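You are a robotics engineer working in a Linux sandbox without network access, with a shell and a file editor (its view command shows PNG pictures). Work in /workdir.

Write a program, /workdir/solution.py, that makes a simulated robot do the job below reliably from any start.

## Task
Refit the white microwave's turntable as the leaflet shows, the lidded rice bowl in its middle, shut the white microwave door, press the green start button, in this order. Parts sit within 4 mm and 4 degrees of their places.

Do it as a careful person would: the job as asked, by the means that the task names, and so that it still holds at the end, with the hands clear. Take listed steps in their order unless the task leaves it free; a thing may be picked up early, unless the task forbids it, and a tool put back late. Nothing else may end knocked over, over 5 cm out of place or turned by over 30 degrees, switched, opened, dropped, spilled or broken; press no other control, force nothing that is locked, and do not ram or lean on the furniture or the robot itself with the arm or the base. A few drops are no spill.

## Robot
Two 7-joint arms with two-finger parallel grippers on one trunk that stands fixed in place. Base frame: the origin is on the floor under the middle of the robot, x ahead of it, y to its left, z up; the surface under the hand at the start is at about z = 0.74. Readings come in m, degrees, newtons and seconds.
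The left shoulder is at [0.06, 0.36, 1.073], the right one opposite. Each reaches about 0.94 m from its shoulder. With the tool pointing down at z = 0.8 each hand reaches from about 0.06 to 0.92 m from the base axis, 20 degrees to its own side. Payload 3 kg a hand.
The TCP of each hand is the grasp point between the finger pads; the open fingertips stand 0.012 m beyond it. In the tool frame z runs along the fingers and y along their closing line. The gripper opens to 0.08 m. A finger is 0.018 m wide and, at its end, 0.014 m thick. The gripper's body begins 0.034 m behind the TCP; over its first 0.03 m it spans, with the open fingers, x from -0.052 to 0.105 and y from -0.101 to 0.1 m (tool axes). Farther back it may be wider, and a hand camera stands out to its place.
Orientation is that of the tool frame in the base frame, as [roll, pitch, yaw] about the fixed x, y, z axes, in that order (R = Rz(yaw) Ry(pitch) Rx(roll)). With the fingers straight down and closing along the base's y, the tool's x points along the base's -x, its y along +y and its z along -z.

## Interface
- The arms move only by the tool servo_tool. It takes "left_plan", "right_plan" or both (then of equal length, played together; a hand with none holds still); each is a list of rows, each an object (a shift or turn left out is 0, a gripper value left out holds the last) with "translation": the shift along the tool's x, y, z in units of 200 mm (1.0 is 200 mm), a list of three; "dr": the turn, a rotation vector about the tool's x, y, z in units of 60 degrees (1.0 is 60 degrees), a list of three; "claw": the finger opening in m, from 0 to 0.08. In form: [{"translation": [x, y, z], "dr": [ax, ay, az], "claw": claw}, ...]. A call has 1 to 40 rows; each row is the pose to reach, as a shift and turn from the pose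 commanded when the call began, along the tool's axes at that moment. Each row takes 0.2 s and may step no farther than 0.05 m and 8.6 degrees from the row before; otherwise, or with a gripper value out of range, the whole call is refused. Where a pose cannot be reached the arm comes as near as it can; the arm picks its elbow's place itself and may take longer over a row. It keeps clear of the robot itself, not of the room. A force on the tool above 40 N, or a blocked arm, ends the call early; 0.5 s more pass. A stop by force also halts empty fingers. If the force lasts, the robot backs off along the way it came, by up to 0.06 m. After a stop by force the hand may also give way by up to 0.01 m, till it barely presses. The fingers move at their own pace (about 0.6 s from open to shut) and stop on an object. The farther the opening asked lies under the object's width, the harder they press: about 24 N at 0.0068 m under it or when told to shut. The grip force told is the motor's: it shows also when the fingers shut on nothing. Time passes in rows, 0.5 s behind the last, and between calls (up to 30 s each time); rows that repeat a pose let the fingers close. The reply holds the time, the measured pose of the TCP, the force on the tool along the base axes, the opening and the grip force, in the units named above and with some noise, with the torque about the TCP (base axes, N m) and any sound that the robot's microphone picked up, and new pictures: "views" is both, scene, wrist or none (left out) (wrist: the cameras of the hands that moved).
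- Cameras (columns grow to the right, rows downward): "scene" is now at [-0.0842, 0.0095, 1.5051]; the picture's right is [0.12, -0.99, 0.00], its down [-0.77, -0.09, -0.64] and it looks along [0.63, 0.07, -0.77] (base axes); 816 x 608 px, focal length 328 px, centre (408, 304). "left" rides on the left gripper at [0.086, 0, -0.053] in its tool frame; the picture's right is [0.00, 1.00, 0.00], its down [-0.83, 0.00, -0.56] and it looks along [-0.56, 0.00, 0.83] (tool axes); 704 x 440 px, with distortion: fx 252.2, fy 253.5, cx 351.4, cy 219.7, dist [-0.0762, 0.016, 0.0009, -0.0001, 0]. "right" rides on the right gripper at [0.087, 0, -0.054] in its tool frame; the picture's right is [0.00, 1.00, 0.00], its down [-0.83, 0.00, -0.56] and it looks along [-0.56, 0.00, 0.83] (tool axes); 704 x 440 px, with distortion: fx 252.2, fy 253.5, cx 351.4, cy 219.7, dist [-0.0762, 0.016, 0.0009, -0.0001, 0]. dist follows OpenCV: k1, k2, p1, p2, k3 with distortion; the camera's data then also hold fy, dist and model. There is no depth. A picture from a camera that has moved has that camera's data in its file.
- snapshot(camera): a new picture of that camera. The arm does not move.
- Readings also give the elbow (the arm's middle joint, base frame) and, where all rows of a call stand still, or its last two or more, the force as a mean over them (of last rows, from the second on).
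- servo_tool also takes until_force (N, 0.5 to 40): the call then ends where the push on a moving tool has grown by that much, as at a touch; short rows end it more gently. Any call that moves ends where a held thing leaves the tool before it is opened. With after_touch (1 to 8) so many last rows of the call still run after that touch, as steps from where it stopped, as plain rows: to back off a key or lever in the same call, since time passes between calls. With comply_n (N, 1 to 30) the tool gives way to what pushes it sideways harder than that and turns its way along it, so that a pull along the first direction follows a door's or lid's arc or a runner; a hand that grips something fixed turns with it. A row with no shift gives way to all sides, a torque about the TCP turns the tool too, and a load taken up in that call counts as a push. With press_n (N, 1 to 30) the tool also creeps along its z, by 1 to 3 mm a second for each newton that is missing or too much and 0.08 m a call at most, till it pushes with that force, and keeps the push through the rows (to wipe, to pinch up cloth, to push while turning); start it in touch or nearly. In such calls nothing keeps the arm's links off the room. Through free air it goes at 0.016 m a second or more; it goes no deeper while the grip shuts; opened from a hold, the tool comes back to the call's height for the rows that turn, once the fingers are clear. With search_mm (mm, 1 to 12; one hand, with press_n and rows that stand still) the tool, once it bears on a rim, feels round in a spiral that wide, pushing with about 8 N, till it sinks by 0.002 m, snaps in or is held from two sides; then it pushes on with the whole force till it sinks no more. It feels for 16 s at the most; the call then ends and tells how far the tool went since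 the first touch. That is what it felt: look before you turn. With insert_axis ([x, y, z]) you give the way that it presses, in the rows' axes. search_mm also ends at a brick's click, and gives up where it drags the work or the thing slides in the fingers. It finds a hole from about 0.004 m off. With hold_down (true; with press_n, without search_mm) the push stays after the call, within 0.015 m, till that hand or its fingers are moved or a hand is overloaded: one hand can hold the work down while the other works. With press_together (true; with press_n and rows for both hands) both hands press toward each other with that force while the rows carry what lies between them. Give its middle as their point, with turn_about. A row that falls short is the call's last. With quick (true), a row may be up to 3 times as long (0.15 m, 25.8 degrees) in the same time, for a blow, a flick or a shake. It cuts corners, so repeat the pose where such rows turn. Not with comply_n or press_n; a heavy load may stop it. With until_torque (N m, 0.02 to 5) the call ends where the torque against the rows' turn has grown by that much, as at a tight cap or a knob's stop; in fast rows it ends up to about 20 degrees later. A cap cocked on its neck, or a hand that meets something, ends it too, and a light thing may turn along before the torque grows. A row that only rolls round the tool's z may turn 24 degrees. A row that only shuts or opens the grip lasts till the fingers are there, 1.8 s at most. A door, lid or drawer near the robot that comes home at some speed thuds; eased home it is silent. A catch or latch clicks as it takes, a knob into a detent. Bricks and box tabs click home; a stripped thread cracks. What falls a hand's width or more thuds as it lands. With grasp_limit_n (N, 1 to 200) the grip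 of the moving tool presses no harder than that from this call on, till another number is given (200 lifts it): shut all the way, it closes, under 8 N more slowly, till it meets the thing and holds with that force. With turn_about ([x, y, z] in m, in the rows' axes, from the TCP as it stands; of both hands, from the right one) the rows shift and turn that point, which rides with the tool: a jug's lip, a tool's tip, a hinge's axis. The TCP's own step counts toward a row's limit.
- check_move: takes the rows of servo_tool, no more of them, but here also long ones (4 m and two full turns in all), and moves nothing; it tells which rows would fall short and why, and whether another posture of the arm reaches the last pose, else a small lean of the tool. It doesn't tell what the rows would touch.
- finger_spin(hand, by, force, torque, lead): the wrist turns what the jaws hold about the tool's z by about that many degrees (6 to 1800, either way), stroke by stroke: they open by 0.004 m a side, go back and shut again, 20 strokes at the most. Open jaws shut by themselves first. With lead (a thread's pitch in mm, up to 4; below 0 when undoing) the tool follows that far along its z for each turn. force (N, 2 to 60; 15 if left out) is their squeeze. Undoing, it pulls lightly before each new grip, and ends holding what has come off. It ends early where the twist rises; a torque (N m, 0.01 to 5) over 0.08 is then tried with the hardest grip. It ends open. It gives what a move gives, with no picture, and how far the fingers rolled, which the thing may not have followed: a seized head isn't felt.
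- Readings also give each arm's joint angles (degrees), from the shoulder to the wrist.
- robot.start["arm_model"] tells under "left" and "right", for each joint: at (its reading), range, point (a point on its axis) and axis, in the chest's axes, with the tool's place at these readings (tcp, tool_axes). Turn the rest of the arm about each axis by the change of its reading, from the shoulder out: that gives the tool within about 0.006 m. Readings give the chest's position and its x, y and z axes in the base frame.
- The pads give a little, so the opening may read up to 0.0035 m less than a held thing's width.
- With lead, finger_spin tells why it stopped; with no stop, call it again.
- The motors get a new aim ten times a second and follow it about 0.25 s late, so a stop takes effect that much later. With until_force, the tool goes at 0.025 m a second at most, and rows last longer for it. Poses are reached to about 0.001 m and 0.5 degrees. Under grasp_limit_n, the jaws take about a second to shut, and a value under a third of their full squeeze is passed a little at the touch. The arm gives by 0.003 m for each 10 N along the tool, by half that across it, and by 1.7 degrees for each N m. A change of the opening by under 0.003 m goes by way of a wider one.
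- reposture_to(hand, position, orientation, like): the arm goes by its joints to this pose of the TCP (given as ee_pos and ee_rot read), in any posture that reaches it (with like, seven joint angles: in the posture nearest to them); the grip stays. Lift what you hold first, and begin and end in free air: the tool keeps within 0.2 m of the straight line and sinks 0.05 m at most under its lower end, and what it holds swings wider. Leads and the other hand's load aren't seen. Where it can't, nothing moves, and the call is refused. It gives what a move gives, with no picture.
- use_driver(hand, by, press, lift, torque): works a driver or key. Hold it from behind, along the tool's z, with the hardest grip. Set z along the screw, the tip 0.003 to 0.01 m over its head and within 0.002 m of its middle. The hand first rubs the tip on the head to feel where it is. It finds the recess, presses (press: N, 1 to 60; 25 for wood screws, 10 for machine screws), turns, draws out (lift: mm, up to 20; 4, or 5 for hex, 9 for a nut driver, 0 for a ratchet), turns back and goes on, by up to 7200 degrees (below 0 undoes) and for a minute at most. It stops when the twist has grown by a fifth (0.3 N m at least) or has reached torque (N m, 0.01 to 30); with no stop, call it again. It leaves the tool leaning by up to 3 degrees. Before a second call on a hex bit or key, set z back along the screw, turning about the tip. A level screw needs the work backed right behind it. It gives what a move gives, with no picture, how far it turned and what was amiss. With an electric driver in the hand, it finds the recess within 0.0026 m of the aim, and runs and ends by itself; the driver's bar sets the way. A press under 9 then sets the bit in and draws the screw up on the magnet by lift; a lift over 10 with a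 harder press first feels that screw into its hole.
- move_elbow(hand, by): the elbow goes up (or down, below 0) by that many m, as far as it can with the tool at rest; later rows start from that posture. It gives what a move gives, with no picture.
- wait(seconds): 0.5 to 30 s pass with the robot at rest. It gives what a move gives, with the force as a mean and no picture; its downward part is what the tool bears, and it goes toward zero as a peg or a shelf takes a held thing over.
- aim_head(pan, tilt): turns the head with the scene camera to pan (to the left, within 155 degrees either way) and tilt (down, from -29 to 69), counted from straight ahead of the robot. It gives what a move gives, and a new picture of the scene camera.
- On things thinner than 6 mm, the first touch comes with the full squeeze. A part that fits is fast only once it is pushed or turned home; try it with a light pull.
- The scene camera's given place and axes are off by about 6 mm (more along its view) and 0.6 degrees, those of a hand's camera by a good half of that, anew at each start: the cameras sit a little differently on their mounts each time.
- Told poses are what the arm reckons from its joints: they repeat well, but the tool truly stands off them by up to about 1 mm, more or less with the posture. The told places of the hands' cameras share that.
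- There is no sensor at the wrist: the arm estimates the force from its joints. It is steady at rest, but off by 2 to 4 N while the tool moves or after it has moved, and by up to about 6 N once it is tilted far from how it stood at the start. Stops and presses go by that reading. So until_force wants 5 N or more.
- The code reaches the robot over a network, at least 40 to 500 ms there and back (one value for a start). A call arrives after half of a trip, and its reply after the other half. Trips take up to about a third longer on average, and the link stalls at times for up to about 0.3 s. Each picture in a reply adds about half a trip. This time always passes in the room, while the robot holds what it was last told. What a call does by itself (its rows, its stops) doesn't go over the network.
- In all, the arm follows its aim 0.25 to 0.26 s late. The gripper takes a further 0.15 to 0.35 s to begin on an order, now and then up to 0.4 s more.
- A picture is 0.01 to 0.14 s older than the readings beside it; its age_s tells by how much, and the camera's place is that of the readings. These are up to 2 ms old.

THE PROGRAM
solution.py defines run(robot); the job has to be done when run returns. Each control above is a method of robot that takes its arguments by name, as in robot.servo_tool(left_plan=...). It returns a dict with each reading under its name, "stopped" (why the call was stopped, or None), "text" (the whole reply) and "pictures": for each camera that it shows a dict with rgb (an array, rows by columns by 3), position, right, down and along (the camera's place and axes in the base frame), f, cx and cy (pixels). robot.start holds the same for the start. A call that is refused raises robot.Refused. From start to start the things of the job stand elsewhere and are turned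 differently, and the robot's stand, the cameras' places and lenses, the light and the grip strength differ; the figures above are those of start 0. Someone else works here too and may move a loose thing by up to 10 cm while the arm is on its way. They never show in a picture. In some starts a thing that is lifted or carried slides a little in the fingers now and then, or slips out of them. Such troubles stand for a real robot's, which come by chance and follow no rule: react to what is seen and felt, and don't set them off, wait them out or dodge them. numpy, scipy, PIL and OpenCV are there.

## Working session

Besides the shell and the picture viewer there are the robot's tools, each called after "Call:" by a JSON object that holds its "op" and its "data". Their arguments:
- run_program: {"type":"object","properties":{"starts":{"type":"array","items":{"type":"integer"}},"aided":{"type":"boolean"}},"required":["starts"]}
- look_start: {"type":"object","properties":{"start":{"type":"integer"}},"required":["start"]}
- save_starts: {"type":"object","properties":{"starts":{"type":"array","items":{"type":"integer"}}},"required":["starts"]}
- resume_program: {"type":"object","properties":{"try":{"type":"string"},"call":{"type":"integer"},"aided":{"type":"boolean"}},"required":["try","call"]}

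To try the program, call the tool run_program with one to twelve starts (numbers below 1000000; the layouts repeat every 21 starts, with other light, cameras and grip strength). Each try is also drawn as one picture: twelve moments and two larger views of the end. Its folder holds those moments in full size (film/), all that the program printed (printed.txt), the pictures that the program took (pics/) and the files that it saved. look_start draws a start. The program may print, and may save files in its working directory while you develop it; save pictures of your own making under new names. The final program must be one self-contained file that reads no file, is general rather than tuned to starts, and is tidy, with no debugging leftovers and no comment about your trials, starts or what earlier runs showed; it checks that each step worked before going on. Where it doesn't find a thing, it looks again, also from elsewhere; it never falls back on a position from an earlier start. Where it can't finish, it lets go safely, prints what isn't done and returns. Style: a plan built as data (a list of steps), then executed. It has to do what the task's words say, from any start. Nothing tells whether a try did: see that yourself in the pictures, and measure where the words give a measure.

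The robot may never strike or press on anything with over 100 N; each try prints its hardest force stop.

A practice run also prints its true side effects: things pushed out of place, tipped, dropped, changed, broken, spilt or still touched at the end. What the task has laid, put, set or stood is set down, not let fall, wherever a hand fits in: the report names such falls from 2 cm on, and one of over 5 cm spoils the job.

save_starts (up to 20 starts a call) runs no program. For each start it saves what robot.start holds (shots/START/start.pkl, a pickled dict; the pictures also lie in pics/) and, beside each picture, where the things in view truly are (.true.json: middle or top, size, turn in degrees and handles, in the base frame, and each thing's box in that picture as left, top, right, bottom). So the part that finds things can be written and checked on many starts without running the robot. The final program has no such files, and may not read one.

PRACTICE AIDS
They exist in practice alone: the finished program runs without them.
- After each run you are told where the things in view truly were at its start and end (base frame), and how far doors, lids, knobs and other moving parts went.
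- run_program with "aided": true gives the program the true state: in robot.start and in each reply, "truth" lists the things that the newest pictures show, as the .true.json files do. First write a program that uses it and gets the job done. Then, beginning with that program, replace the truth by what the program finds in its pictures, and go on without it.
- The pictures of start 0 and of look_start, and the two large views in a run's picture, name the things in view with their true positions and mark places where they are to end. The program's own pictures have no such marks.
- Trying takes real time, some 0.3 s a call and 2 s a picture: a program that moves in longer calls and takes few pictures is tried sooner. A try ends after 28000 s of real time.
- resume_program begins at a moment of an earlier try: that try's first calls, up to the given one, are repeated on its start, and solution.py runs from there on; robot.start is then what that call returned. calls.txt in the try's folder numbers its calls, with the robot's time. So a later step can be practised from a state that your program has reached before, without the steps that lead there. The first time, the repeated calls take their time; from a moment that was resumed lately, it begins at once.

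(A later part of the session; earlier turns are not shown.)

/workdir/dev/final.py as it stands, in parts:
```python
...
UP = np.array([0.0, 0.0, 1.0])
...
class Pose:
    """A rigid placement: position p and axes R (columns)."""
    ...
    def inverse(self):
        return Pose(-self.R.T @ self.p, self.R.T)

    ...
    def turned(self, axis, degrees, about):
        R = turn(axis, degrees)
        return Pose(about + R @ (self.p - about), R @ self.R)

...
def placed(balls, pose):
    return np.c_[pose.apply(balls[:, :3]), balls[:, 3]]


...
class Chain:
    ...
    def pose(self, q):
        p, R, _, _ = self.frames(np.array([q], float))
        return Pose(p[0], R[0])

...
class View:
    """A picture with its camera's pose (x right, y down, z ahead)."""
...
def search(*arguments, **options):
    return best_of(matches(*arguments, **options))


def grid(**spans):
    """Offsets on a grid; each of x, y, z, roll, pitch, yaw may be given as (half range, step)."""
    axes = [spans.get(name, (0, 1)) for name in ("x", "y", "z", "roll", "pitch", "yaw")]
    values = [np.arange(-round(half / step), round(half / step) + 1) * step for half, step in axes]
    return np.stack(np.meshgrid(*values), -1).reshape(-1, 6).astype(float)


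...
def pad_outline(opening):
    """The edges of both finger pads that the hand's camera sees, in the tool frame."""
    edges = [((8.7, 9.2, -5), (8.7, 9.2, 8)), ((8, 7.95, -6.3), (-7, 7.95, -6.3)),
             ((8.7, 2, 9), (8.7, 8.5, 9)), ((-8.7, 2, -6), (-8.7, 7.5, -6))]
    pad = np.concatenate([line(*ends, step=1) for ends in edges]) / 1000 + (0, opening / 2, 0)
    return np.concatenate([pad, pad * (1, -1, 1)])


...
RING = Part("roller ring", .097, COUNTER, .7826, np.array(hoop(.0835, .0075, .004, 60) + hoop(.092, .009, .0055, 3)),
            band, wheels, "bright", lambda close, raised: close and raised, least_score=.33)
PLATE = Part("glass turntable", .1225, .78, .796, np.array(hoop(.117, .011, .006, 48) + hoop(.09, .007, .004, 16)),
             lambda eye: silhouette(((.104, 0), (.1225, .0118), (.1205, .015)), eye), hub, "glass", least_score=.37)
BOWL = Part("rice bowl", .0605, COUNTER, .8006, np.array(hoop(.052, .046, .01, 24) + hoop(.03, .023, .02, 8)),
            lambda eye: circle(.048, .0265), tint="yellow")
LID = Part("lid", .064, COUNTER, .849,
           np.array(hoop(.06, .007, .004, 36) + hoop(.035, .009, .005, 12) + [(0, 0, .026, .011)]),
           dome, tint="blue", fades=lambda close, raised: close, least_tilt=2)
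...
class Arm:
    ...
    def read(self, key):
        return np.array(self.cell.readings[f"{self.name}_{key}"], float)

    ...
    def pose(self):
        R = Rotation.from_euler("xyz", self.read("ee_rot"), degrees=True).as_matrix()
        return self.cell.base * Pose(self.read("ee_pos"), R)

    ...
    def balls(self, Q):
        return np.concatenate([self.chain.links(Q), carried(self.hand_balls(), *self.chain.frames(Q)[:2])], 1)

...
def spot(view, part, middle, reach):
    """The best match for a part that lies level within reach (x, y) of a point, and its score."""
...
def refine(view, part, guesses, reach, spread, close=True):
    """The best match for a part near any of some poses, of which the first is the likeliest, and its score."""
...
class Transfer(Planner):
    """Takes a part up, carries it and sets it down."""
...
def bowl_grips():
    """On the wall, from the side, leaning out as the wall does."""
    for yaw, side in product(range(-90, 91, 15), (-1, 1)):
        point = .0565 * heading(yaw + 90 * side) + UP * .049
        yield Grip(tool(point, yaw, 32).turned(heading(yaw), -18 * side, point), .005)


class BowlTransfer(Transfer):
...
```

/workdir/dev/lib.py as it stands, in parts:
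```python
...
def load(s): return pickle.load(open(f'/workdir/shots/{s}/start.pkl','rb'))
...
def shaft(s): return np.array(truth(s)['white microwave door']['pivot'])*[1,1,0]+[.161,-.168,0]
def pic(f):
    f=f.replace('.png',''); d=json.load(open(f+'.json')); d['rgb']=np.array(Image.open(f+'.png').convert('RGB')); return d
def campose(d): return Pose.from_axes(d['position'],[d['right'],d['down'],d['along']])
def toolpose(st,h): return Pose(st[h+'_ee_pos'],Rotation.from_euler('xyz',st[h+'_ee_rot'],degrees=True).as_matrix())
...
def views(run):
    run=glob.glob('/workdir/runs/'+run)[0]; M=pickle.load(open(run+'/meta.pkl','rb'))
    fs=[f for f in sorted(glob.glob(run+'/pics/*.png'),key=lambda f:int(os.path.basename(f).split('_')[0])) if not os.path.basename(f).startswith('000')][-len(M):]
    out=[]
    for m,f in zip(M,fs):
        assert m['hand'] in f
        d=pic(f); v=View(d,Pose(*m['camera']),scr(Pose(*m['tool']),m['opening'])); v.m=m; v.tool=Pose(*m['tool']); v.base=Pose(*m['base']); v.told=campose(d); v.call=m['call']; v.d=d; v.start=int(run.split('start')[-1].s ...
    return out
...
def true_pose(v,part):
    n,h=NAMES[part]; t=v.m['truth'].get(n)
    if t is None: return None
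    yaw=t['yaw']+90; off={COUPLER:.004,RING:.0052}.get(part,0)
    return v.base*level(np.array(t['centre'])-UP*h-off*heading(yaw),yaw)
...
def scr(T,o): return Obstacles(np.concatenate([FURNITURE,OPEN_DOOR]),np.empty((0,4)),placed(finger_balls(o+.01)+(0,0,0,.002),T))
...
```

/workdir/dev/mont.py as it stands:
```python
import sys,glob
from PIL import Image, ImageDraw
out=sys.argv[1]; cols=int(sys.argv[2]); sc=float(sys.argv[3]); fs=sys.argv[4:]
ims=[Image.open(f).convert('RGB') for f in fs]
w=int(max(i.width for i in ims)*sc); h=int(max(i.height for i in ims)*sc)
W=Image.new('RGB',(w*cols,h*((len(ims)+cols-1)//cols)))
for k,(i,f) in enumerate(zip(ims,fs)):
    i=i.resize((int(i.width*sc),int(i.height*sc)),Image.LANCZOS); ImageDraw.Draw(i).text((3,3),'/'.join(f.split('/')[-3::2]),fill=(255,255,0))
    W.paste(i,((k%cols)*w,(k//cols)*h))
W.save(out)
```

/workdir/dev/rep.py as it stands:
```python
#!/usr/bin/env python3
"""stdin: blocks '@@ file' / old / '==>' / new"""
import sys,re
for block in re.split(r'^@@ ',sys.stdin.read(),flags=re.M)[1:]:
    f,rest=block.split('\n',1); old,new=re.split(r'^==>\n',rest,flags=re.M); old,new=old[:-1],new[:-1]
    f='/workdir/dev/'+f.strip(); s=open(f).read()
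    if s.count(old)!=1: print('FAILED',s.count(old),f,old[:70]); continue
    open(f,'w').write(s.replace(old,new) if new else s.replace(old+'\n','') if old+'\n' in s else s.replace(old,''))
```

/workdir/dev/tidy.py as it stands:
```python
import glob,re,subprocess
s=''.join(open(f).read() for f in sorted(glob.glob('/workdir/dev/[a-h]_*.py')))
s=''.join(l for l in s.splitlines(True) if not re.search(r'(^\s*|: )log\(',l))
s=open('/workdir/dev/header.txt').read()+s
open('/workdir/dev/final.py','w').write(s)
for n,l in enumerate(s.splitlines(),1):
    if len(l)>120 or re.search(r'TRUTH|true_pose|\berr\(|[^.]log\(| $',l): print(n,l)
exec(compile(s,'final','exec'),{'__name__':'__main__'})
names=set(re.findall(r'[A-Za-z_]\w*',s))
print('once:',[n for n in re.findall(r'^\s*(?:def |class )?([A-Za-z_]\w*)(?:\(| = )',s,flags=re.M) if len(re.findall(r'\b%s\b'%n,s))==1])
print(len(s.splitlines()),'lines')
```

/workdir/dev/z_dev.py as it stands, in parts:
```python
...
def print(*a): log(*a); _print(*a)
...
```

View /tmp/last_059.png

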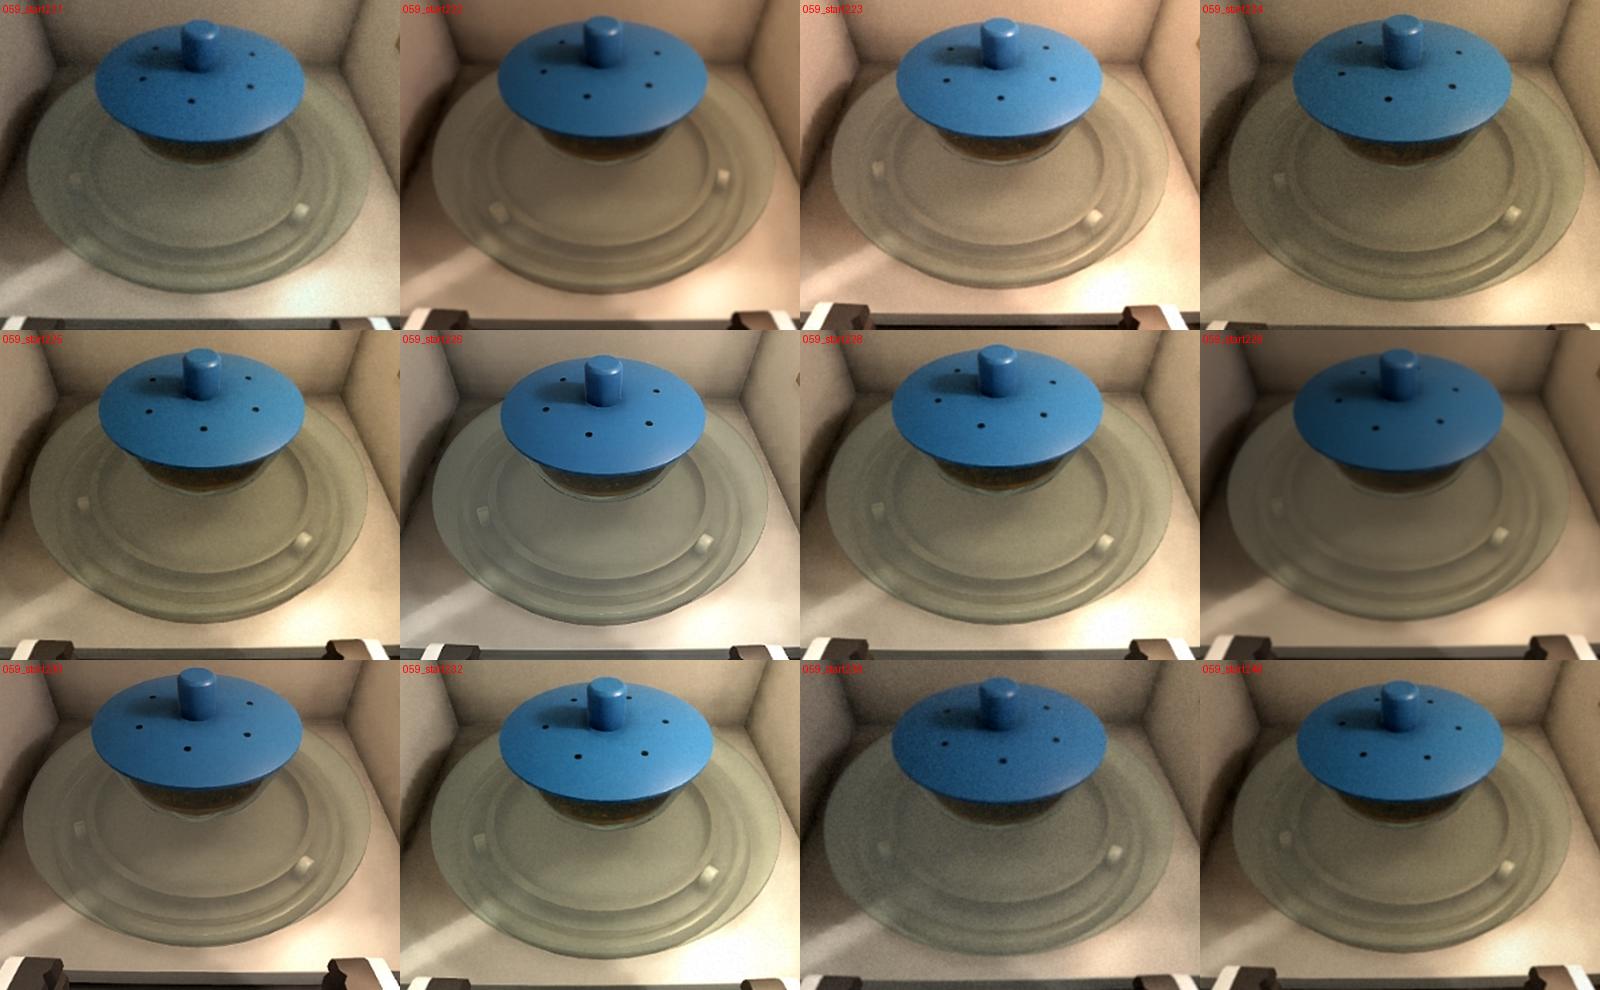

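```bash
cd /workdir/dev; cat > meas.py <<'EOF'
exec(open('lib.py').read())
for r in sorted(sum((glob.glob('/workdir/runs/'+g) for g in sys.argv[1:]),[])):
    s=int(r.split('start')[-1])
    fs=sorted(glob.glob(r+'/pics/*right.png'),key=lambda f:int(os.path.basename(f).split('_')[0]))
    fs=[f for f in fs if not os.path.basename(f).startswith('000')]
    if os.path.exists(r+'/meta.pkl'):
        M=[m for m in pickle.load(open(r+'/meta.pkl','rb')) if m['hand']=='right']; m=M[-2]
        mount=(Pose(*m['base']).inverse()*Pose(*m['tool'])).inverse()*campose(pic(fs[-2]))
    else:
        st=load(s); mount=toolpose(st,'right').inverse()*campose(st['pictures']['right']); m=None
    d=pic(fs[-2]); base=Pose(-shaft(s)); T=base*campose(d)*mount.inverse()
    v=View(pic(fs[0]),mount,scr(T,.08)); sp=(.012,.001)
    E,sc=search(v,pad_outline(.08),Pose([0,0,0]),grid(x=sp,y=sp,z=sp),(.003,.003,.004,.4,.4,.4),blur=2.0,tries=2)
    v=View(d,T*E.inverse()*mount,scr(T,.08)); out=[]; P={}
    for part in (RING,PLATE,LID):
        g,_=spot(v,part,UP*part.seat,(.008,.008)); P[part]=g.p[:2]*1e3
        t,sc2=refine(v,part,[g],.002,(.004,.004,.002,3,3,2),False)
        o='%s %4.1f,%4.1f tilt %.1f'%(part.name[-4:],*P[part],t.tilt)
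        if m:
            v.m=m; v.base=base; tp=true_pose(v,part)
            if tp: o+=' [%2.0f,%2.0f]'%tuple(tp.p[:2]*1e3)
        out.append(o)
    print(r.split('/')[-1],' | '.join(out),'| lid-plate %.1f'%np.linalg.norm(P[LID]-P[PLATE]),flush=True)
EOF
timeout 550 python3 meas.py '057_*' '058_*' '059_*'
```

```text
057_start101 ring -0.4,-0.8 tilt 1.2 [-0,-0] | able -0.4, 0.2 tilt 3.2 [ 1, 0] | lid -0.6,-0.5 tilt 0.4 [ 1, 0] | lid-plate 0.7
057_start102 ring -2.1, 0.5 tilt 1.0 [-2,-0] | able -0.5, 0.4 tilt 0.8 [ 0,-0] | lid -0.1,-0.4 tilt 0.4 [ 1,-1] | lid-plate 0.8
057_start103 ring -0.4, 0.5 tilt 1.6 [-0,-0] | able -0.5,-1.9 tilt 2.8 [ 0,-2] | lid -0.9,-1.1 tilt 0.4 [ 0,-1] | lid-plate 1.0
057_start104 ring  1.3,-0.5 tilt 2.3 [ 3, 1] | able -2.1,-1.6 tilt 2.7 [-2,-1] | lid -3.2,-2.2 tilt 0.3 [-1,-1] | lid-plate 1.3
057_start112 ring  2.0,-0.2 tilt 1.3 [ 1, 0] | able -0.8,-0.7 tilt 0.5 [-1,-1] | lid  0.3,-0.2 tilt 0.1 [ 0, 0] | lid-plate 1.1
057_start119 ring  0.2, 0.2 tilt 1.6 [-0,-0] | able -0.7, 0.6 tilt 2.7 [ 0, 0] | lid -0.9, 0.3 tilt 0.3 [ 0, 0] | lid-plate 0.4
057_start133 ring -0.1,-0.3 tilt 2.2 [-0,-1] | able  5.0,-1.3 tilt 1.6 [ 3,-1] | lid  1.6,-1.0 tilt 0.1 [ 2,-1] | lid-plate 3.4
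057_start93 ring -1.1,-0.3 tilt 1.7 [-1, 1] | able  2.0,-3.1 tilt 3.7 [ 1,-2] | lid  0.6,-1.6 tilt 0.5 [ 2,-1] | lid-plate 2.1
057_start94 ring -0.6,-0.9 tilt 0.3 [-0,-1] | able -1.9,-1.9 tilt 2.3 [-1,-1] | lid -2.8,-1.9 tilt 0.7 [-1,-2] | lid-plate 0.9
057_start95 ring  2.1, 2.4 tilt 1.9 [ 2, 1] | able  0.2, 2.7 tilt 1.5 [ 2, 0] | lid  3.1, 3.6 tilt 0.3 [ 3, 2] | lid-plate 3.0
057_start96 ring -1.3, 0.1 tilt 1.1 [-2, 0] | able  3.5,-0.8 tilt 1.8 [ 1,-1] | lid  1.0, 0.8 tilt 0.3 [ 1, 1] | lid-plate 3.0
057_start99 ring  3.8,-1.3 tilt 1.9 [ 2,-0] | able  0.2,-0.8 tilt 1.1 [-1,-0] | lid  2.0,-0.5 tilt 0.5 [ 0, 1] | lid-plate 1.8
058_start210 ring  1.5,-0.2 tilt 1.1 | able -1.3, 0.1 tilt 0.9 | lid -0.4, 1.1 tilt 0.3 | lid-plate 1.4
058_start211 ring -0.7,-1.4 tilt 0.9 | able -2.8,-1.5 tilt 2.3 | lid -2.3, 0.1 tilt 0.5 | lid-plate 1.6
058_start212 ring  0.0,-0.1 tilt 0.7 | able  0.1,-1.7 tilt 3.4 | lid -0.3,-1.7 tilt 0.4 | lid-plate 0.3
058_start213 ring  3.3, 0.1 tilt 0.6 | able -1.3, 1.1 tilt 0.8 | lid  1.3, 0.5 tilt 0.3 | lid-plate 2.6
058_start214 ring  3.9, 0.7 tilt 0.4 | able -0.5,-0.1 tilt 0.9 | lid  0.1, 1.4 tilt 0.5 | lid-plate 1.6
058_start215 ring  1.3, 0.1 tilt 0.9 | able -1.2,-1.3 tilt 1.9 | lid -1.4,-0.8 tilt 0.4 | lid-plate 0.6
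058_start216 ring  1.5,-0.9 tilt 1.2 | able -0.5, 0.5 tilt 0.8 | lid  2.1, 0.2 tilt 0.2 | lid-plate 2.6
058_start217 ring  0.9,-0.6 tilt 1.0 | able  0.1,-1.1 tilt 1.1 | lid -2.0,-1.2 tilt 0.3 | lid-plate 2.1
058_start218 ring  1.5, 0.6 tilt 2.9 | able  4.6, 2.1 tilt 1.8 | lid  3.0, 2.1 tilt 0.8 | lid-plate 1.6
058_start219 ring  2.8,-0.3 tilt 2.4 | able  2.6,-1.0 tilt 1.9 | lid  1.6, 0.0 tilt 0.2 | lid-plate 1.4
058_start220 ring -1.0, 0.6 tilt 0.5 | able  1.4, 1.9 tilt 2.6 | lid -0.4, 1.9 tilt 0.7 | lid-plate 1.8
058_start227 ring -2.1,-1.0 tilt 0.5 | able  0.7,-1.0 tilt 2.1 | lid  2.2,-2.4 tilt 0.3 | lid-plate 2.0
059_start221 ring -2.8, 1.2 tilt 0.2 | able -1.8,-1.4 tilt 2.1 | lid -3.7,-1.5 tilt 0.7 | lid-plate 1.9
059_start222 ring  0.9,-0.6 tilt 1.2 | able  3.9,-1.7 tilt 1.4 | lid  1.8,-0.4 tilt 0.2 | lid-plate 2.4
059_start223 ring -1.4,-0.4 tilt 0.4 | able  3.4,-0.8 tilt 3.0 | lid  0.9,-0.9 tilt 0.4 | lid-plate 2.5
059_start224 ring  0.1, 0.1 tilt 0.7 | able -0.8,-0.9 tilt 0.9 | lid -0.0, 1.8 tilt 0.1 | lid-plate 2.9
059_start225 ring  2.9,-2.8 tilt 1.3 | able  4.4, 0.2 tilt 1.8 | lid  2.9,-2.1 tilt 0.1 | lid-plate 2.8
059_start226 ring -0.3,-1.5 tilt 1.7 | able  0.6,-0.6 tilt 1.3 | lid  0.5,-2.3 tilt 0.3 | lid-plate 1.7
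059_start228 ring -0.4,-1.5 tilt 1.4 | able  0.9,-0.7 tilt 0.9 | lid  3.8,-0.2 tilt 0.1 | lid-plate 2.9
059_start229 ring  3.3,-0.4 tilt 1.4 | able  1.0,-1.7 tilt 0.9 | lid -1.3,-1.8 tilt 0.5 | lid-plate 2.3
059_start230 ring  0.7,-2.8 tilt 0.4 | able -1.2, 0.8 tilt 0.8 | lid  0.5, 0.3 tilt 0.2 | lid-plate 1.8
059_start232 ring  0.1, 1.8 tilt 1.8 | able  0.1,-0.2 tilt 1.6 | lid  0.9,-0.1 tilt 0.4 | lid-plate 0.8
059_start238 ring  2.6,-0.5 tilt 0.8 | able -2.8, 1.1 tilt 1.1 | lid -3.8, 0.4 tilt 0.5 | lid-plate 1.2
059_start248 ring  2.1,-0.8 tilt 0.7 | able  1.5, 1.0 tilt 2.7 | lid  1.7, 1.5 tilt 0.4 | lid-plate 0.5
```

```bash
cd /workdir/dev; cat > rel.py <<'EOF'
import pickle,glob,sys,re,numpy as np
for d in sorted(sum((glob.glob('/workdir/runs/'+g) for g in sys.argv[1:]),[])):
    M=pickle.load(open(d+'/meta.pkl','rb')); T={}; seq=[]
    for m in M:
        T.update(m['truth'])
        if 'white microwave door' not in T or 'bowl of lemon rice' not in T or 'small glass turntable' not in T: continue
        S=np.array(T['white microwave door']['pivot'][:2])+(.161,-.168)
        b=T['bowl of lemon rice']['centre']; p=T['small glass turntable']['centre']
        if abs(b[2]-.828)<.001 and np.linalg.norm(b[:2]-S)<.03:
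            e='P%d,%d B%d,%d'%(*np.round((p[:2]-S)*1e3),*np.round((b[:2]-S)*1e3))
            if not seq or seq[-1]!=e: seq.append(e)
            rel=np.linalg.norm(np.subtract(b[:2],p[:2]))*1e3; ab=np.linalg.norm(b[:2]-S)*1e3
    if seq: print(d.split('/')[-1],'rel %.1f abs %.1f'%(rel,ab),' > '.join(seq[-5:]))
EOF
python3 rel.py '049_*' '054_*' '056_*' '057_*'; grep -E "inspect (glass|rice|lid|roller)" ../runs/057_start95/log.txt | tail -9 | cut -c1-150
```

```text
049_start60 rel 1.0 abs 1.0 P0,0 B1,0
049_start61 rel 0.0 abs 2.2 P-1,-1 B-2,-1 > P-2,-1 B-2,-1
049_start62 rel 1.4 abs 1.4 P2,0 B1,0 > P2,0 B1,1
049_start63 rel 1.0 abs 2.2 P1,-1 B1,-1 > P1,-1 B1,-2
049_start64 rel 1.0 abs 2.0 P2,-1 B2,0
049_start65 rel 2.2 abs 1.0 P1,-1 B0,1
049_start66 rel 1.4 abs 0.0 P1,-1 B0,0
049_start67 rel 2.2 abs 1.0 P-1,-1 B1,0
049_start68 rel 2.2 abs 2.2 P0,-2 B2,-1
049_start69 rel 2.2 abs 2.0 P-1,-1 B0,2 > P-1,0 B0,2
049_start70 rel 1.0 abs 1.0 P1,-1 B1,0
049_start71 rel 1.4 abs 1.4 P2,0 B1,1
054_start72 rel 1.0 abs 1.4 P0,1 B1,1
054_start73 rel 1.0 abs 0.0 P3,-1 B2,0 > P2,-1 B2,0 > P0,-1 B0,0
054_start74 rel 0.0 abs 2.2 P2,-1 B2,-1
054_start75 rel 1.0 abs 3.6 P-2,-2 B-2,-2 > P-2,-2 B-3,-2
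054_start77 rel 5.4 abs 8.6 P-3,-2 B-6,-3 > P-3,-2 B-6,-5 > P-3,-2 B-4,-4 > P-3,-2 B-4,-6 > P-3,-2 B-5,-7
054_start78 rel 2.8 abs 2.0 P2,0 B0,2
054_start79 rel 1.0 abs 1.0 P1,1 B0,0 > P1,1 B0,1
054_start80 rel 2.2 abs 1.0 P2,-1 B1,0 > P2,-2 B1,0
054_start81 rel 2.2 abs 1.4 P2,-1 B2,0 > P2,-1 B1,1
054_start82 rel 2.2 abs 1.0 P-2,0 B0,-1
054_start83 rel 1.0 abs 2.2 P1,1 B2,1
056_start100 rel 2.0 abs 2.2 P0,0 B-2,-1 > P0,-1 B-2,-1
056_start84 rel 3.0 abs 2.0 P-4,-1 B-1,-1 > P-4,-1 B0,-1 > P-1,0 B2,0
056_start85 rel 2.0 abs 3.2 P3,-1 B3,0 > P3,-1 B3,1
056_start86 rel 1.0 abs 1.4 P-2,-1 B-1,-1
056_start87 rel 1.0 abs 1.0 P0,0 B1,0
056_start88 rel 2.0 abs 1.4 P-3,-1 B-1,-1
056_start89 rel 2.0 abs 1.4 P-1,1 B1,1
056_start90 rel 1.0 abs 2.2 P1,1 B2,1
056_start92 rel 1.0 abs 2.2 P2,0 B2,1
056_start97 rel 4.2 abs 2.2 P-1,-2 B2,1
056_start98 rel 1.4 abs 1.0 P1,0 B0,-1
057_start101 rel 0.0 abs 1.0 P1,0 B1,0
057_start102 rel 1.4 abs 1.4 P1,0 B1,-1 > P0,0 B1,-1
057_start103 rel 1.0 abs 1.0 P0,-2 B0,-1
057_start104 rel 1.0 abs 1.4 P-1,-1 B0,-1 > P-2,-1 B-1,-1
057_start112 rel 2.2 abs 1.0 P-1,-1 B1,0
057_start119 rel 0.0 abs 0.0 P0,0 B0,0
057_start133 rel 1.0 abs 2.2 P3,-1 B3,-1 > P3,-1 B2,-1
057_start93 rel 1.4 abs 2.2 P1,-2 B2,-1
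057_start94 rel 1.0 abs 2.2 P-1,-1 B-1,-2
057_start95 rel 2.2 abs 3.6 P1,0 B3,2 > P2,0 B3,2
057_start96 rel 2.0 abs 1.4 P3,0 B2,2 > P1,-1 B1,1
057_start99 rel 1.4 abs 1.0 P-1,-1 B1,1 > P-1,0 B1,1 > P-1,0 B0,1
inspect roller ring [-0.0009  0.0014  0.7826] -9 0.51 ERR [1.7 1.2 0.5] 1 true [-0.003  0.     0.782] yaw -10 tilt 0
inspect roller ring [0.0004 0.0004 0.7826] -10 0.4 ERR [1.1 1.1 0.5] -1 true [-0.001 -0.001  0.782] yaw -10 tilt 0
inspect glass turntable [0.001 0.    0.796] 28 0.53 ERR [ 2.6  1.7 -0.1] 0 true [-0.002 -0.002  0.796] yaw 28 tilt 0
inspect roller ring [0.0004 0.0005 0.7826] -10 0.37 ERR [1.1 1.2 0.5] -0 true [-0.001 -0.001  0.782] yaw -10 tilt 0
inspect glass turntable [0.001 0.    0.796] 28 0.53 ERR [ 2.6  1.7 -0.1] -0 true [-0.002 -0.002  0.796] yaw 28 tilt 0
inspect rice bowl [0.0035 0.0013 0.8006] 0 0.7 ERR [3.1 1.  0. ] -59 true [0.    0.    0.801] yaw 59 tilt 0
inspect lid [0.0034 0.0013 0.849 ] 0 0.78 ERR [ 2.9  1.  -0.1] 40 true [0.    0.    0.849] yaw -40 tilt 0
inspect roller ring [0.0013 0.0007 0.7826] -9 0.21 ERR [1.9 1.5 0.5] 1 true [-0.001 -0.001  0.782] yaw -10 tilt 0
inspect glass turntable [-0.0004 -0.      0.796 ] -9 0.38 ERR [ 0.2  1.6 -0.1] -37 true [-0.001 -0.002  0.796] yaw 28 tilt 0
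```

```bash
cd /workdir/runs; for s in 223 224; do grep -n -i "stop\|left the" 059_start$s/calls.txt | cut -c1-160; cat 059_start$s/printed.txt | cut -c1-200; ls 059_start$s/pics | grep png | tr '\n' ' '; echo; done; cd ../dev; python3 rel.py '049_*' '054_*' '056_*' '057_*' | grep -v start77 | python3 -c "
import sys,re,numpy as np
A=np.array([[int(x) for x in re.findall(r'P(-?\d+),(-?\d+) B(-?\d+),(-?\d+)',l)[0]] for l in sys.stdin],float)
P,B=A[:,:2],A[:,2:]
print('mean P',P.mean(0),'B',B.mean(0),'slope',[np.polyfit(P[:,i],B[:,i],1) for i in (0,1)])
print('resid',(B-.5*P).mean(0),(B-.5*P).std(0))
"; grep -h "inspect glass" ../runs/05[67]_*/log.txt | python3 -c "
import sys,re,numpy as np
R=[]
for l in sys.stdin:
    m=re.search(r'\] -?\d+ ([\d.]+) ERR \[(.*?)\].*true \[(.*?)\]',l)
    if m: R.append([float(m[1]),*map(float,m[2].split()),*map(float,m[3].split())])
R=np.array(R)
for n,k in (('unladen',R[:,0]>.47),('laden',R[:,0]<=.47)): print(n,k.sum(),R[k,1:3].mean(0),R[k,1:3].std(0))
"; grep -h "inspect rice" ../runs/05[67]_*/log.txt | python3 -c "
import sys,re,numpy as np
R=[]
for l in sys.stdin:
    m=re.search(r'\] -?\d+ ([\d.]+) ERR \[(.*?)\].*true \[(.*?)\]',l)
    if m: R.append([float(m[1]),*map(float,m[2].split()),*map(float,m[3].split())])
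R=np.array(R); print(len(R),R[:,1:3].mean(0),R[:,1:3].std(0))
"
```

```text
stand the rice bowl in its middle: the right arm did not get through: stopped in row 22 (right hand): the held thing left the tool; the commanded pose is now the measured one
stand the rice bowl in its middle: the right arm did not get through: stopped in row 9 (right hand): the held thing left the tool; the commanded pose is now the measured one
Done.
000_left.png 000_right.png 000_scene.png 004_left.png 005_right.png 008_right.png 011_right.png 013_right.png 016_right.png 019_right.png 022_right.png 026_right.png 031_right.png 034_right.png 043_right.png 050_right.png 053_right.png 059_right.png 062_right.png 075_right.png 078_right.png 081_right.png 086_right.png 094_right.png 097_right.png 105_right.png 112_right.png 114_right.png 118_right.png 122_right.png 126_right.png 128_right.png 136_right.png 138_right.png 155_left.png 158_left.png 163_left.png 165_left.png 167_left.png 184_right.png 186_right.png 188_right.png 196_right.png 201_right.png 204_right.png 206_right.png 208_right.png 215_right.png 217_right.png 219_right.png 226_right.png 229_right.png 233_right.png 239_right.png 245_right.png 253_right.png 256_right.png 267_right.png 275_right.png 278_right.png 282_right.png 284_right.png 286_right.png 294_right.png 301_right.png 314_left.png 317_left.png 322_left.png 325_left.png 330_left.png 332_left.png 334_left.png 351_right.png 353_right.png 380_right.png 
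stand the rice bowl in its middle: the right arm did not get through: stopped in row 9 (right hand): the held thing left the tool; the commanded pose is now the measured one
stand the rice bowl in its middle: the rice bowl has slipped
Done.
000_left.png 000_right.png 000_scene.png 004_left.png 005_right.png 008_right.png 014_right.png 022_right.png 030_right.png 033_right.png 036_right.png 039_right.png 042_right.png 046_right.png 051_right.png 055_right.png 067_right.png 080_left.png 084_left.png 089_left.png 092_left.png 094_left.png 113_right.png 115_right.png 127_left.png 130_left.png 135_left.png 138_left.png 140_left.png 158_right.png 160_right.png 168_right.png 171_right.png 175_right.png 178_right.png 180_right.png 192_right.png 194_right.png 196_right.png 204_right.png 209_right.png 212_right.png 214_right.png 216_right.png 223_right.png 225_right.png 234_right.png 243_right.png 245_right.png 251_right.png 254_right.png 259_right.png 264_right.png 270_right.png 274_right.png 278_right.png 284_right.png 295_left.png 298_left.png 302_left.png 305_left.png 307_left.png 322_right.png 325_right.png 331_right.png 334_right.png 338_right.png 346_right.png 351_right.png 353_right.png 355_right.png 368_right.png 370_right.png 397_right.png 
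mean P [ 0.4        -0.57777778] B [ 0.77777778 -0.04444444] slope [array([0.51346801, 0.57239057]), array([0.54375897, 0.2697274 ])]
resid [0.57777778 0.24444444] [0.97157121 0.92869216]
unladen 51 [1.57254902 0.04313725] [1.35734436 1.09190514]
laden 32 [0.915625 0.178125] [1.37479757 0.83618717]
25 [ 1.508 -0.152] [1.92954295 0.8895482 ]
```

```bash
cd /workdir/runs; python3 ../dev/mont.py /tmp/slips.png 5 .45 $(for n in 229 233 239 245 253 256 267 275 278 282; do echo 059_start223/pics/${n}_right.png; done) $(for n in 254 259 264 270 274 278 284; do echo 059_start224/pics/${n}_right.png; done) $(for n in 295 298 302; do echo 059_start224/pics/${n}_left.png; done)
```

```text
(no output)
```

View /tmp/slips.png

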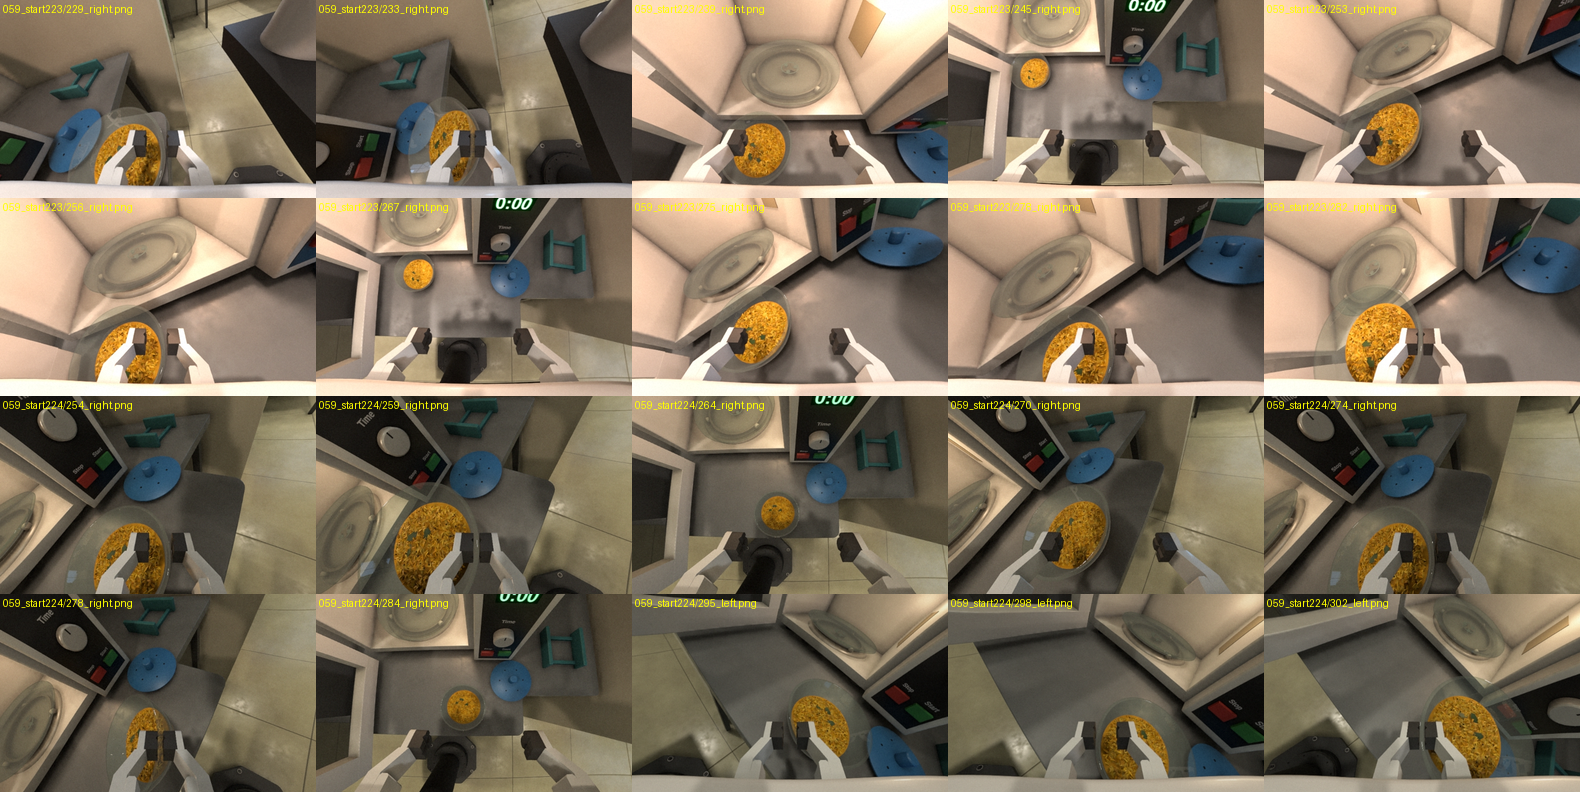

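```bash
cd /workdir/runs; sed -n 1,60p ../dev/z_dev.py | cut -c1-170; python3 - <<'EOF'
import glob,pickle
for d in sorted(glob.glob('/workdir/runs/04[6-9]_*')+glob.glob('/workdir/runs/05[4-7]_*')):
    try: M=pickle.load(open(d+'/meta.pkl','rb'))
    except Exception: continue
    out=[]
    for m in M:
        t=m['truth'].get('bowl of lemon rice')
        if t and m['opening']<.012 and t['centre'][2]>.785 and abs(t['centre'][2]-.828)>.0005 and t.get('call',m['call'])>=m['call']-0: out.append('%d:%d/%.3f/%.1f'%(m['call'],t['tilt'],t['centre'][2],m['opening']*1e3))
    pr=[l[:20]+'..'+l[-95:-45] if 'left the' in l else l[-45:].strip() for l in open(d+'/printed.txt') if 'rice bowl' in l and ('slipped' in l or 'left the tool' in l)]
    if pr or any(int(o.split(':')[1].split('/')[0])>9 for o in out): print(d.split('/')[-1],' '.join(out),pr)
EOF
```

```text
import pickle, time, traceback, base64, sys
np.set_printoptions(precision=4, suppress=True, linewidth=200)
META = []; TRUTH = {}; NCALL = [0]; VERBOSE = [True]
_call, _look = Cell.call, Arm.look
LOG = open('log.txt', 'w', buffering=1); _print = print
def log(*a): _print(*a, file=LOG)
def print(*a): log(*a); _print(*a)
def call(self, control, **kw):
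    NCALL[0] += 1
    try:
        rep = _call(self, control, **kw)
    except Trouble as t:
        log('  #%d REFUSED' % NCALL[0], t); raise
    for t in rep.get('truth') or []: TRUTH[t['name']] = dict(t, call=NCALL[0])
    h = kw.get('hand') or ('left' if 'left_plan' in kw else 'right' if 'right_plan' in kw else None)
    if h:
        a = getattr(self, h); P = a.pose; z = P.R[:, 2]
        extra = {k: v for k, v in rep.items() if not k.startswith(('left', 'right', 'chest', 'head', 'stopped in', 'stops so')) and k not in ('t', 'text', 'pictures', 'tr
        log('  #%d %s %s t%.0f' % (NCALL[0], h[0], control[:4], rep['t']), P.p, 'h%.0f d%.0f' % (np.degrees(np.arctan2(z[1], z[0])), P.dip),
              'F', a.read('wrist_force').round(1), 'o%.4f g%.0f' % (a.opening, a.read('grip_force')), 'q', a.posture.round().astype(int).tolist(),
              ('off %.0f' % np.abs(a.posture - kw['like']).max()) if 'like' in kw else '', extra or '')
    return rep
def look(self):
    v = _look(self); c = self.cell
    META.append(dict(call=NCALL[0], hand=self.name, camera=(v.camera.p, v.camera.R), base=(c.base.p, c.base.R), tool=(self.pose.p, self.pose.R), opening=self.opening,
                     by=[sys._getframe(k).f_code.co_name for k in (1, 2)], load=self.load and self.load.name, hold=self.load and (self.hold.p, self.hold.R),
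                     truth={k: t for k, t in TRUTH.items() if t['call'] == NCALL[0]}))
    pickle.dump(META, open('meta.pkl', 'wb'))
    return v
Cell.call, Arm.look = call, look
NAMES = {COUPLER: ('drive coupler', .006), RING: ('roller ring', .007), PLATE: ('small glass turntable', .004), BOWL: ('bowl of lemon rice', .0275), LID: ('splatter lid',
def true_pose(cell, part):
    n, h = NAMES[part]; t = TRUTH[n]; yaw = t['yaw'] + 90
    off = {COUPLER: .004, RING: .0052}.get(part, 0)
    return cell.base * level(np.array(t['centre']) - UP * h - off * heading(yaw), yaw)
def save_state(cell, tag, step=0):
    pr = lambda P: P and (P.p, P.R)
    st = dict(step=step, call=NCALL[0], readings={k: v for k, v in cell.readings.items() if k not in ('pictures', 'text', 'truth')}, base=pr(cell.base), truth=TRUTH,
              places={p.name: pr(P) for p, P in cell.places.items()}, arms=[(pr(a.mount_error), a.load and a.load.name, pr(a.hold)) for a in cell.arms])
    pickle.dump(st, open('state_%s.pkl' % tag, 'wb')); log('STATE', tag, 'call', NCALL[0], 't', cell.readings['t'], frame_err(cell) if tag == '0' else '')
def make_cell(robot):
    for t in robot.start.get('truth') or []: TRUTH[t['name']] = dict(t, call=0)
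    if not STATE: return Cell(robot)
    st = pickle.loads(base64.b64decode(STATE)); TRUTH.update(st['truth']); NCALL[0] = st['call']
    class R: start = st['readings']
    cell = Cell(R); cell.readings.update(robot.start); cell.robot = robot; cell.stand_at(Pose(*st['base'])); by = {p.name: p for p in PARTS}
    cell.places = {by[n]: Pose(*P) for n, P in st['places'].items()}
    for a, (m, l, h) in zip(cell.arms, st['arms']): a.mount_error, a.load, a.hold = Pose(*m), by.get(l), h and Pose(*h)
    return cell
def err(cell, part, P):
    t = TRUTH.get(NAMES[part][0])
    if not t: return ''
    T = true_pose(cell, part)
    h = UP * NAMES[part][1]
    return 'ERR %s %.0f true %s yaw %.0f tilt %s%s' % (((P.apply(h) - T.apply(h)) * 1e3).round(1), wrap(P.yaw - T.yaw, 120), T.p.round(3), T.yaw, t['tilt'], '' if t['call
def frame_err(cell):
    return TRUTH and ((cell.base.apply(np.array(TRUTH['white microwave door']['pivot']) * (1, 1, 0) + (.161, -.168, 0)) * 1e3).round(1), round(cell.base.yaw, 2))
def begin(robot):
046_start37 264:6/0.852/4.8 267:1/0.834/4.8 ['owl in its middle: the rice bowl has slipped']
054_start76 40:4/0.851/5.0 42:4/0.844/4.7 ['owl in its middle: the rice bowl has slipped']
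054_start83 25:15/0.817/3.9 309:5/0.852/5.1 311:5/0.848/4.7 313:1/0.835/4.7 []
```

```bash
cd /workdir/dev; cat > t63.py <<'EOF'
exec(open('lib.py').read())
def sagof(v,T,guess):
    G=[guess.turned(T.R[:,1],d,T.p)+UP*-s for s,d in product(Transfer.sinkings,(0,-4,4,-8,8,-13,13))]
    seen,sc=refine(v,BOWL,G,.01,(.002,.002,.002,2,2,3))
    return '%.0f/%.0f°/%.2f'%(1e3*(T.p[2]-.049+BOWL.balls[:,2].min()-placed(BOWL.balls,seen)[:,2].min()),seen.tilt,sc)
for r in sorted(glob.glob('/workdir/runs/05[467]_*')+glob.glob('/workdir/runs/046_start37')):
    V=[v for v in views(r.split('/')[-1]) if v.m['load']=='rice bowl']
    print(r.split('/')[-1],*[sagof(v,v.tool,v.tool*Pose(*v.m['hold'])) for v in V],flush=True)
for s,names in ((223,('233','282')),(224,('259','278'))):
    r='/workdir/runs/059_start%d/pics/'%s; st=load(s); mount=toolpose(st,'right').inverse()*campose(st['pictures']['right']); base=Pose(-shaft(s)); sp=(.012,.001)
    E,sc=search(View(pic(r+'005_right'),mount,None),pad_outline(.08),Pose([0,0,0]),grid(x=sp,y=sp,z=sp),(.003,.003,.004,.4,.4,.4),blur=2.0,tries=2)
    for n in names:
        d=pic(r+n+'_right'); T=base*campose(d)*mount.inverse(); v=View(d,T*E.inverse()*mount,scr(T,.005))
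        g=min((T*g.pose.inverse() for g in BowlTransfer.grips),key=lambda P:P.tilt); print(s,n,sagof(v,T,g))
EOF
timeout 550 python3 t63.py
```

```text
046_start37 -0/0°/0.02 -3/6°/0.65 2/1°/0.65
054_start72 -2/6°/0.69 -4/5°/0.70 -1/0°/0.71
054_start73 -2/6°/0.74 -2/7°/0.75 -2/6°/0.75 -4/5°/0.75 -1/0°/0.74
054_start74 -2/6°/0.70 -1/7°/0.70 -1/6°/0.70 -0/6°/0.70 -0/6°/0.71 -2/5°/0.69 1/1°/0.69
054_start75 -2/5°/0.70 -3/5°/0.71 -1/0°/0.71
054_start76 -1/5°/0.75 1/4°/0.74 -0/1°/0.01
054_start77 -1/5°/0.76 -2/5°/0.74 0/0°/0.75
054_start78 -2/6°/0.72 -3/5°/0.70 0/0°/0.69
054_start79 -1/6°/0.73 -2/5°/0.71 1/0°/0.72
054_start80 -1/6°/0.69 -3/5°/0.68 0/0°/0.68
054_start81 -1/6°/0.70 -1/6°/0.71 0/6°/0.67 -2/5°/0.64 0/0°/0.66
054_start82 -0/6°/0.71 -0/6°/0.72 0/5°/0.70 -1/5°/0.69 1/0°/0.72
054_start83 16/9°/0.26 27/10°/0.32 -2/6°/0.70 -2/5°/0.68 1/0°/0.67
056_start100 -3/6°/0.68 -2/5°/0.68 1/1°/0.66
056_start84 -1/5°/0.73 -2/5°/0.72 0/0°/0.72
056_start85 -2/5°/0.75 -4/5°/0.75 -1/0°/0.74
056_start86 -1/5°/0.74 -3/4°/0.71 -0/0°/0.72
056_start87 -1/6°/0.73 -1/6°/0.75 -1/4°/0.75 -2/4°/0.72 2/3°/0.73
056_start88 -3/6°/0.74 -2/6°/0.77 -1/6°/0.76 -3/5°/0.74 -1/0°/0.76
056_start89 -1/3°/0.70 -2/3°/0.72 -1/0°/0.73
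056_start90 -1/7°/0.58 -4/5°/0.71 -2/0°/0.74
056_start91
056_start92 -2/5°/0.67 -2/5°/0.65 -2/5°/0.65 -3/4°/0.63 -1/0°/0.65
056_start97 -2/7°/0.55 -2/7°/0.70 3/8°/0.53 -3/6°/0.68 0/1°/0.68
056_start98 -1/6°/0.78 -2/6°/0.78 -2/6°/0.77 -3/5°/0.78 -0/0°/0.78
057_start101 -2/6°/0.67 -4/5°/0.65 -2/0°/0.70
057_start102 -2/6°/0.73 -3/5°/0.73 -2/6°/0.71 -3/5°/0.70 -1/0°/0.72
057_start103 -2/6°/0.74 -1/6°/0.74 -1/6°/0.74 -3/5°/0.72 -0/0°/0.72
057_start104 -1/5°/0.69 -1/5°/0.71 2/7°/0.68 -0/6°/0.68 1/0°/0.69
057_start112 -1/5°/0.70 -1/5°/0.69 2/0°/0.69
057_start119 -2/5°/0.72 -3/5°/0.73 0/0°/0.71
057_start133 -1/6°/0.67 -3/5°/0.64 -1/0°/0.65
057_start93 -3/6°/0.70 -3/5°/0.70 -1/0°/0.70
057_start94 -0/6°/0.67 -1/6°/0.64 -1/5°/0.67 -1/4°/0.65 1/0°/0.66
057_start95 -2/5°/0.74 -1/5°/0.76 -1/6°/0.74 -3/5°/0.74 -0/0°/0.74
057_start96 -1/3°/0.73 -0/3°/0.71 1/0°/0.71
057_start99 -3/6°/0.68 -3/6°/0.65 -1/0°/0.66 -2/4°/0.68 -3/4°/0.67 -1/0°/0.67
223 233 16/12°/0.21
223 282 -0/6°/0.67
224 259 -2/5°/0.69
224 278 17/7°/0.20
```

```bash
cd /workdir/dev; python3 - <<'EOF'
import glob,re,numpy as np
np.set_printoptions(precision=2,suppress=True)
R=[]
for d in sorted(glob.glob('../runs/049_*')+glob.glob('../runs/05[467]_*')):
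    P=None
    for l in open(d+'/log.txt'):
        m=re.match(r'inspect (glass turntable|rice bowl) \[(.*?)\].*ERR \[(.*?)\]',l)
        if not m: continue
        p=np.array(m[2].split(),float)[:2]*1e3; e=np.array(m[3].split(),float)[:2]
        if m[1][0]=='g': P=(p,e)
        elif np.linalg.norm(p)<10: R.append([*P[0],*P[1],*p,*e]); break
R=np.array(R); Ps,Pe,Bs,Be=R[:,:2],R[:,2:4],R[:,4:6],R[:,6:]
print(len(R),'seen plate',Ps.mean(0),Ps.std(0),'seen-aim',(Bs-.5*Ps).mean(0),(Bs-.5*Ps).std(0),'err diff',(Be-Pe).mean(0),(Be-Pe).std(0))
for share in (.5,.65,.8,1):
  for b in (0,.5,1):
    rel=(Bs-Be+(share-.5)*Ps-(b,0))-(Ps-Pe); n=np.linalg.norm(rel,axis=1); print(share,b,rel.mean(0),rel.std(0),'rms %.2f'%np.sqrt((n**2).mean()),np.sort(n)[-4:])
EOF
```

```text
46 seen plate [ 0.61 -0.49] [1.31 0.8 ] seen-aim [0.72 0.31] [1.26 0.86] err diff [-0.04 -0.19] [1.23 0.63]
0.5 0 [0.45 0.75] [1.26 1.01] rms 1.83 [2.9  3.16 3.61 4.24]
0.5 0.5 [-0.05  0.75] [1.26 1.01] rms 1.78 [3.04 3.2  3.2  3.91]
0.5 1 [-0.55  0.75] [1.26 1.01] rms 1.86 [3.   3.16 3.61 3.61]
0.65 0 [0.54 0.67] [1.18 1.  ] rms 1.77 [2.94 3.24 3.25 3.89]
0.65 0.5 [0.04 0.67] [1.18 1.  ] rms 1.69 [2.86 3.09 3.29 3.56]
0.65 1 [-0.46  0.67] [1.18 1.  ] rms 1.75 [3.02 3.02 3.27 3.68]
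0.8 0 [0.63 0.6 ] [1.14 1.01] rms 1.75 [3.03 3.05 3.33 3.54]
0.8 0.5 [0.13 0.6 ] [1.14 1.01] rms 1.64 [2.69 3.16 3.22 3.38]
0.8 1 [-0.37  0.6 ] [1.14 1.01] rms 1.68 [2.88 2.94 3.05 3.76]
1 0 [0.76 0.5 ] [1.13 1.04] rms 1.78 [3.08 3.16 3.2  3.47]
1 0.5 [0.26 0.5 ] [1.13 1.04] rms 1.64 [2.76 2.83 3.26 3.5 ]
1 1 [-0.24  0.5 ] [1.13 1.04] rms 1.63 [2.59 2.71 3.12 3.87]
```

```bash
cd /workdir/dev; python3 rep.py <<'EOF'
@@ d_cell.py
{BOWL: (PLATE, .5), LID
==>
{BOWL: (PLATE, .75), LID
@@ g_parts.py
    part, grips, carry_height, hover, may_swing = BOWL, list(bowl_grips()), .819, .006, False
==>
    part, grips, may_swing = BOWL, list(bowl_grips()), False
    carry_height, hover, leeway = .819, .006, .009
EOF
(timeout 400 python3 fake.py 13,14 2>&1 | tail -5); python3 tidy.py && diff final.py ../solution.py; cp final.py ../solution.py
```

```text
13 L13 82s (bowl off) | (lid to [-0.226 -0.321]) | (lid off) {'lid': 0.96}
14 L14 49s links -18mm in find_microwave | (pler to [-0.36  -0.061]) | (ring off) {'lid': 0.96}
once: ['__mul__', '__add__', '__lt__']
1926 lines
612c612
<         support, share = {BOWL: (PLATE, .75), LID: (BOWL, 1)}.get(part, (None, 0))
---
>         support, share = {BOWL: (PLATE, .5), LID: (BOWL, 1)}.get(part, (None, 0))
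1650,1651c1650
<     part, grips, may_swing = BOWL, list(bowl_grips()), False
<     carry_height, hover, leeway = .819, .006, .009
---
>     part, grips, carry_height, hover, may_swing = BOWL, list(bowl_grips()), .819, .006, False
```

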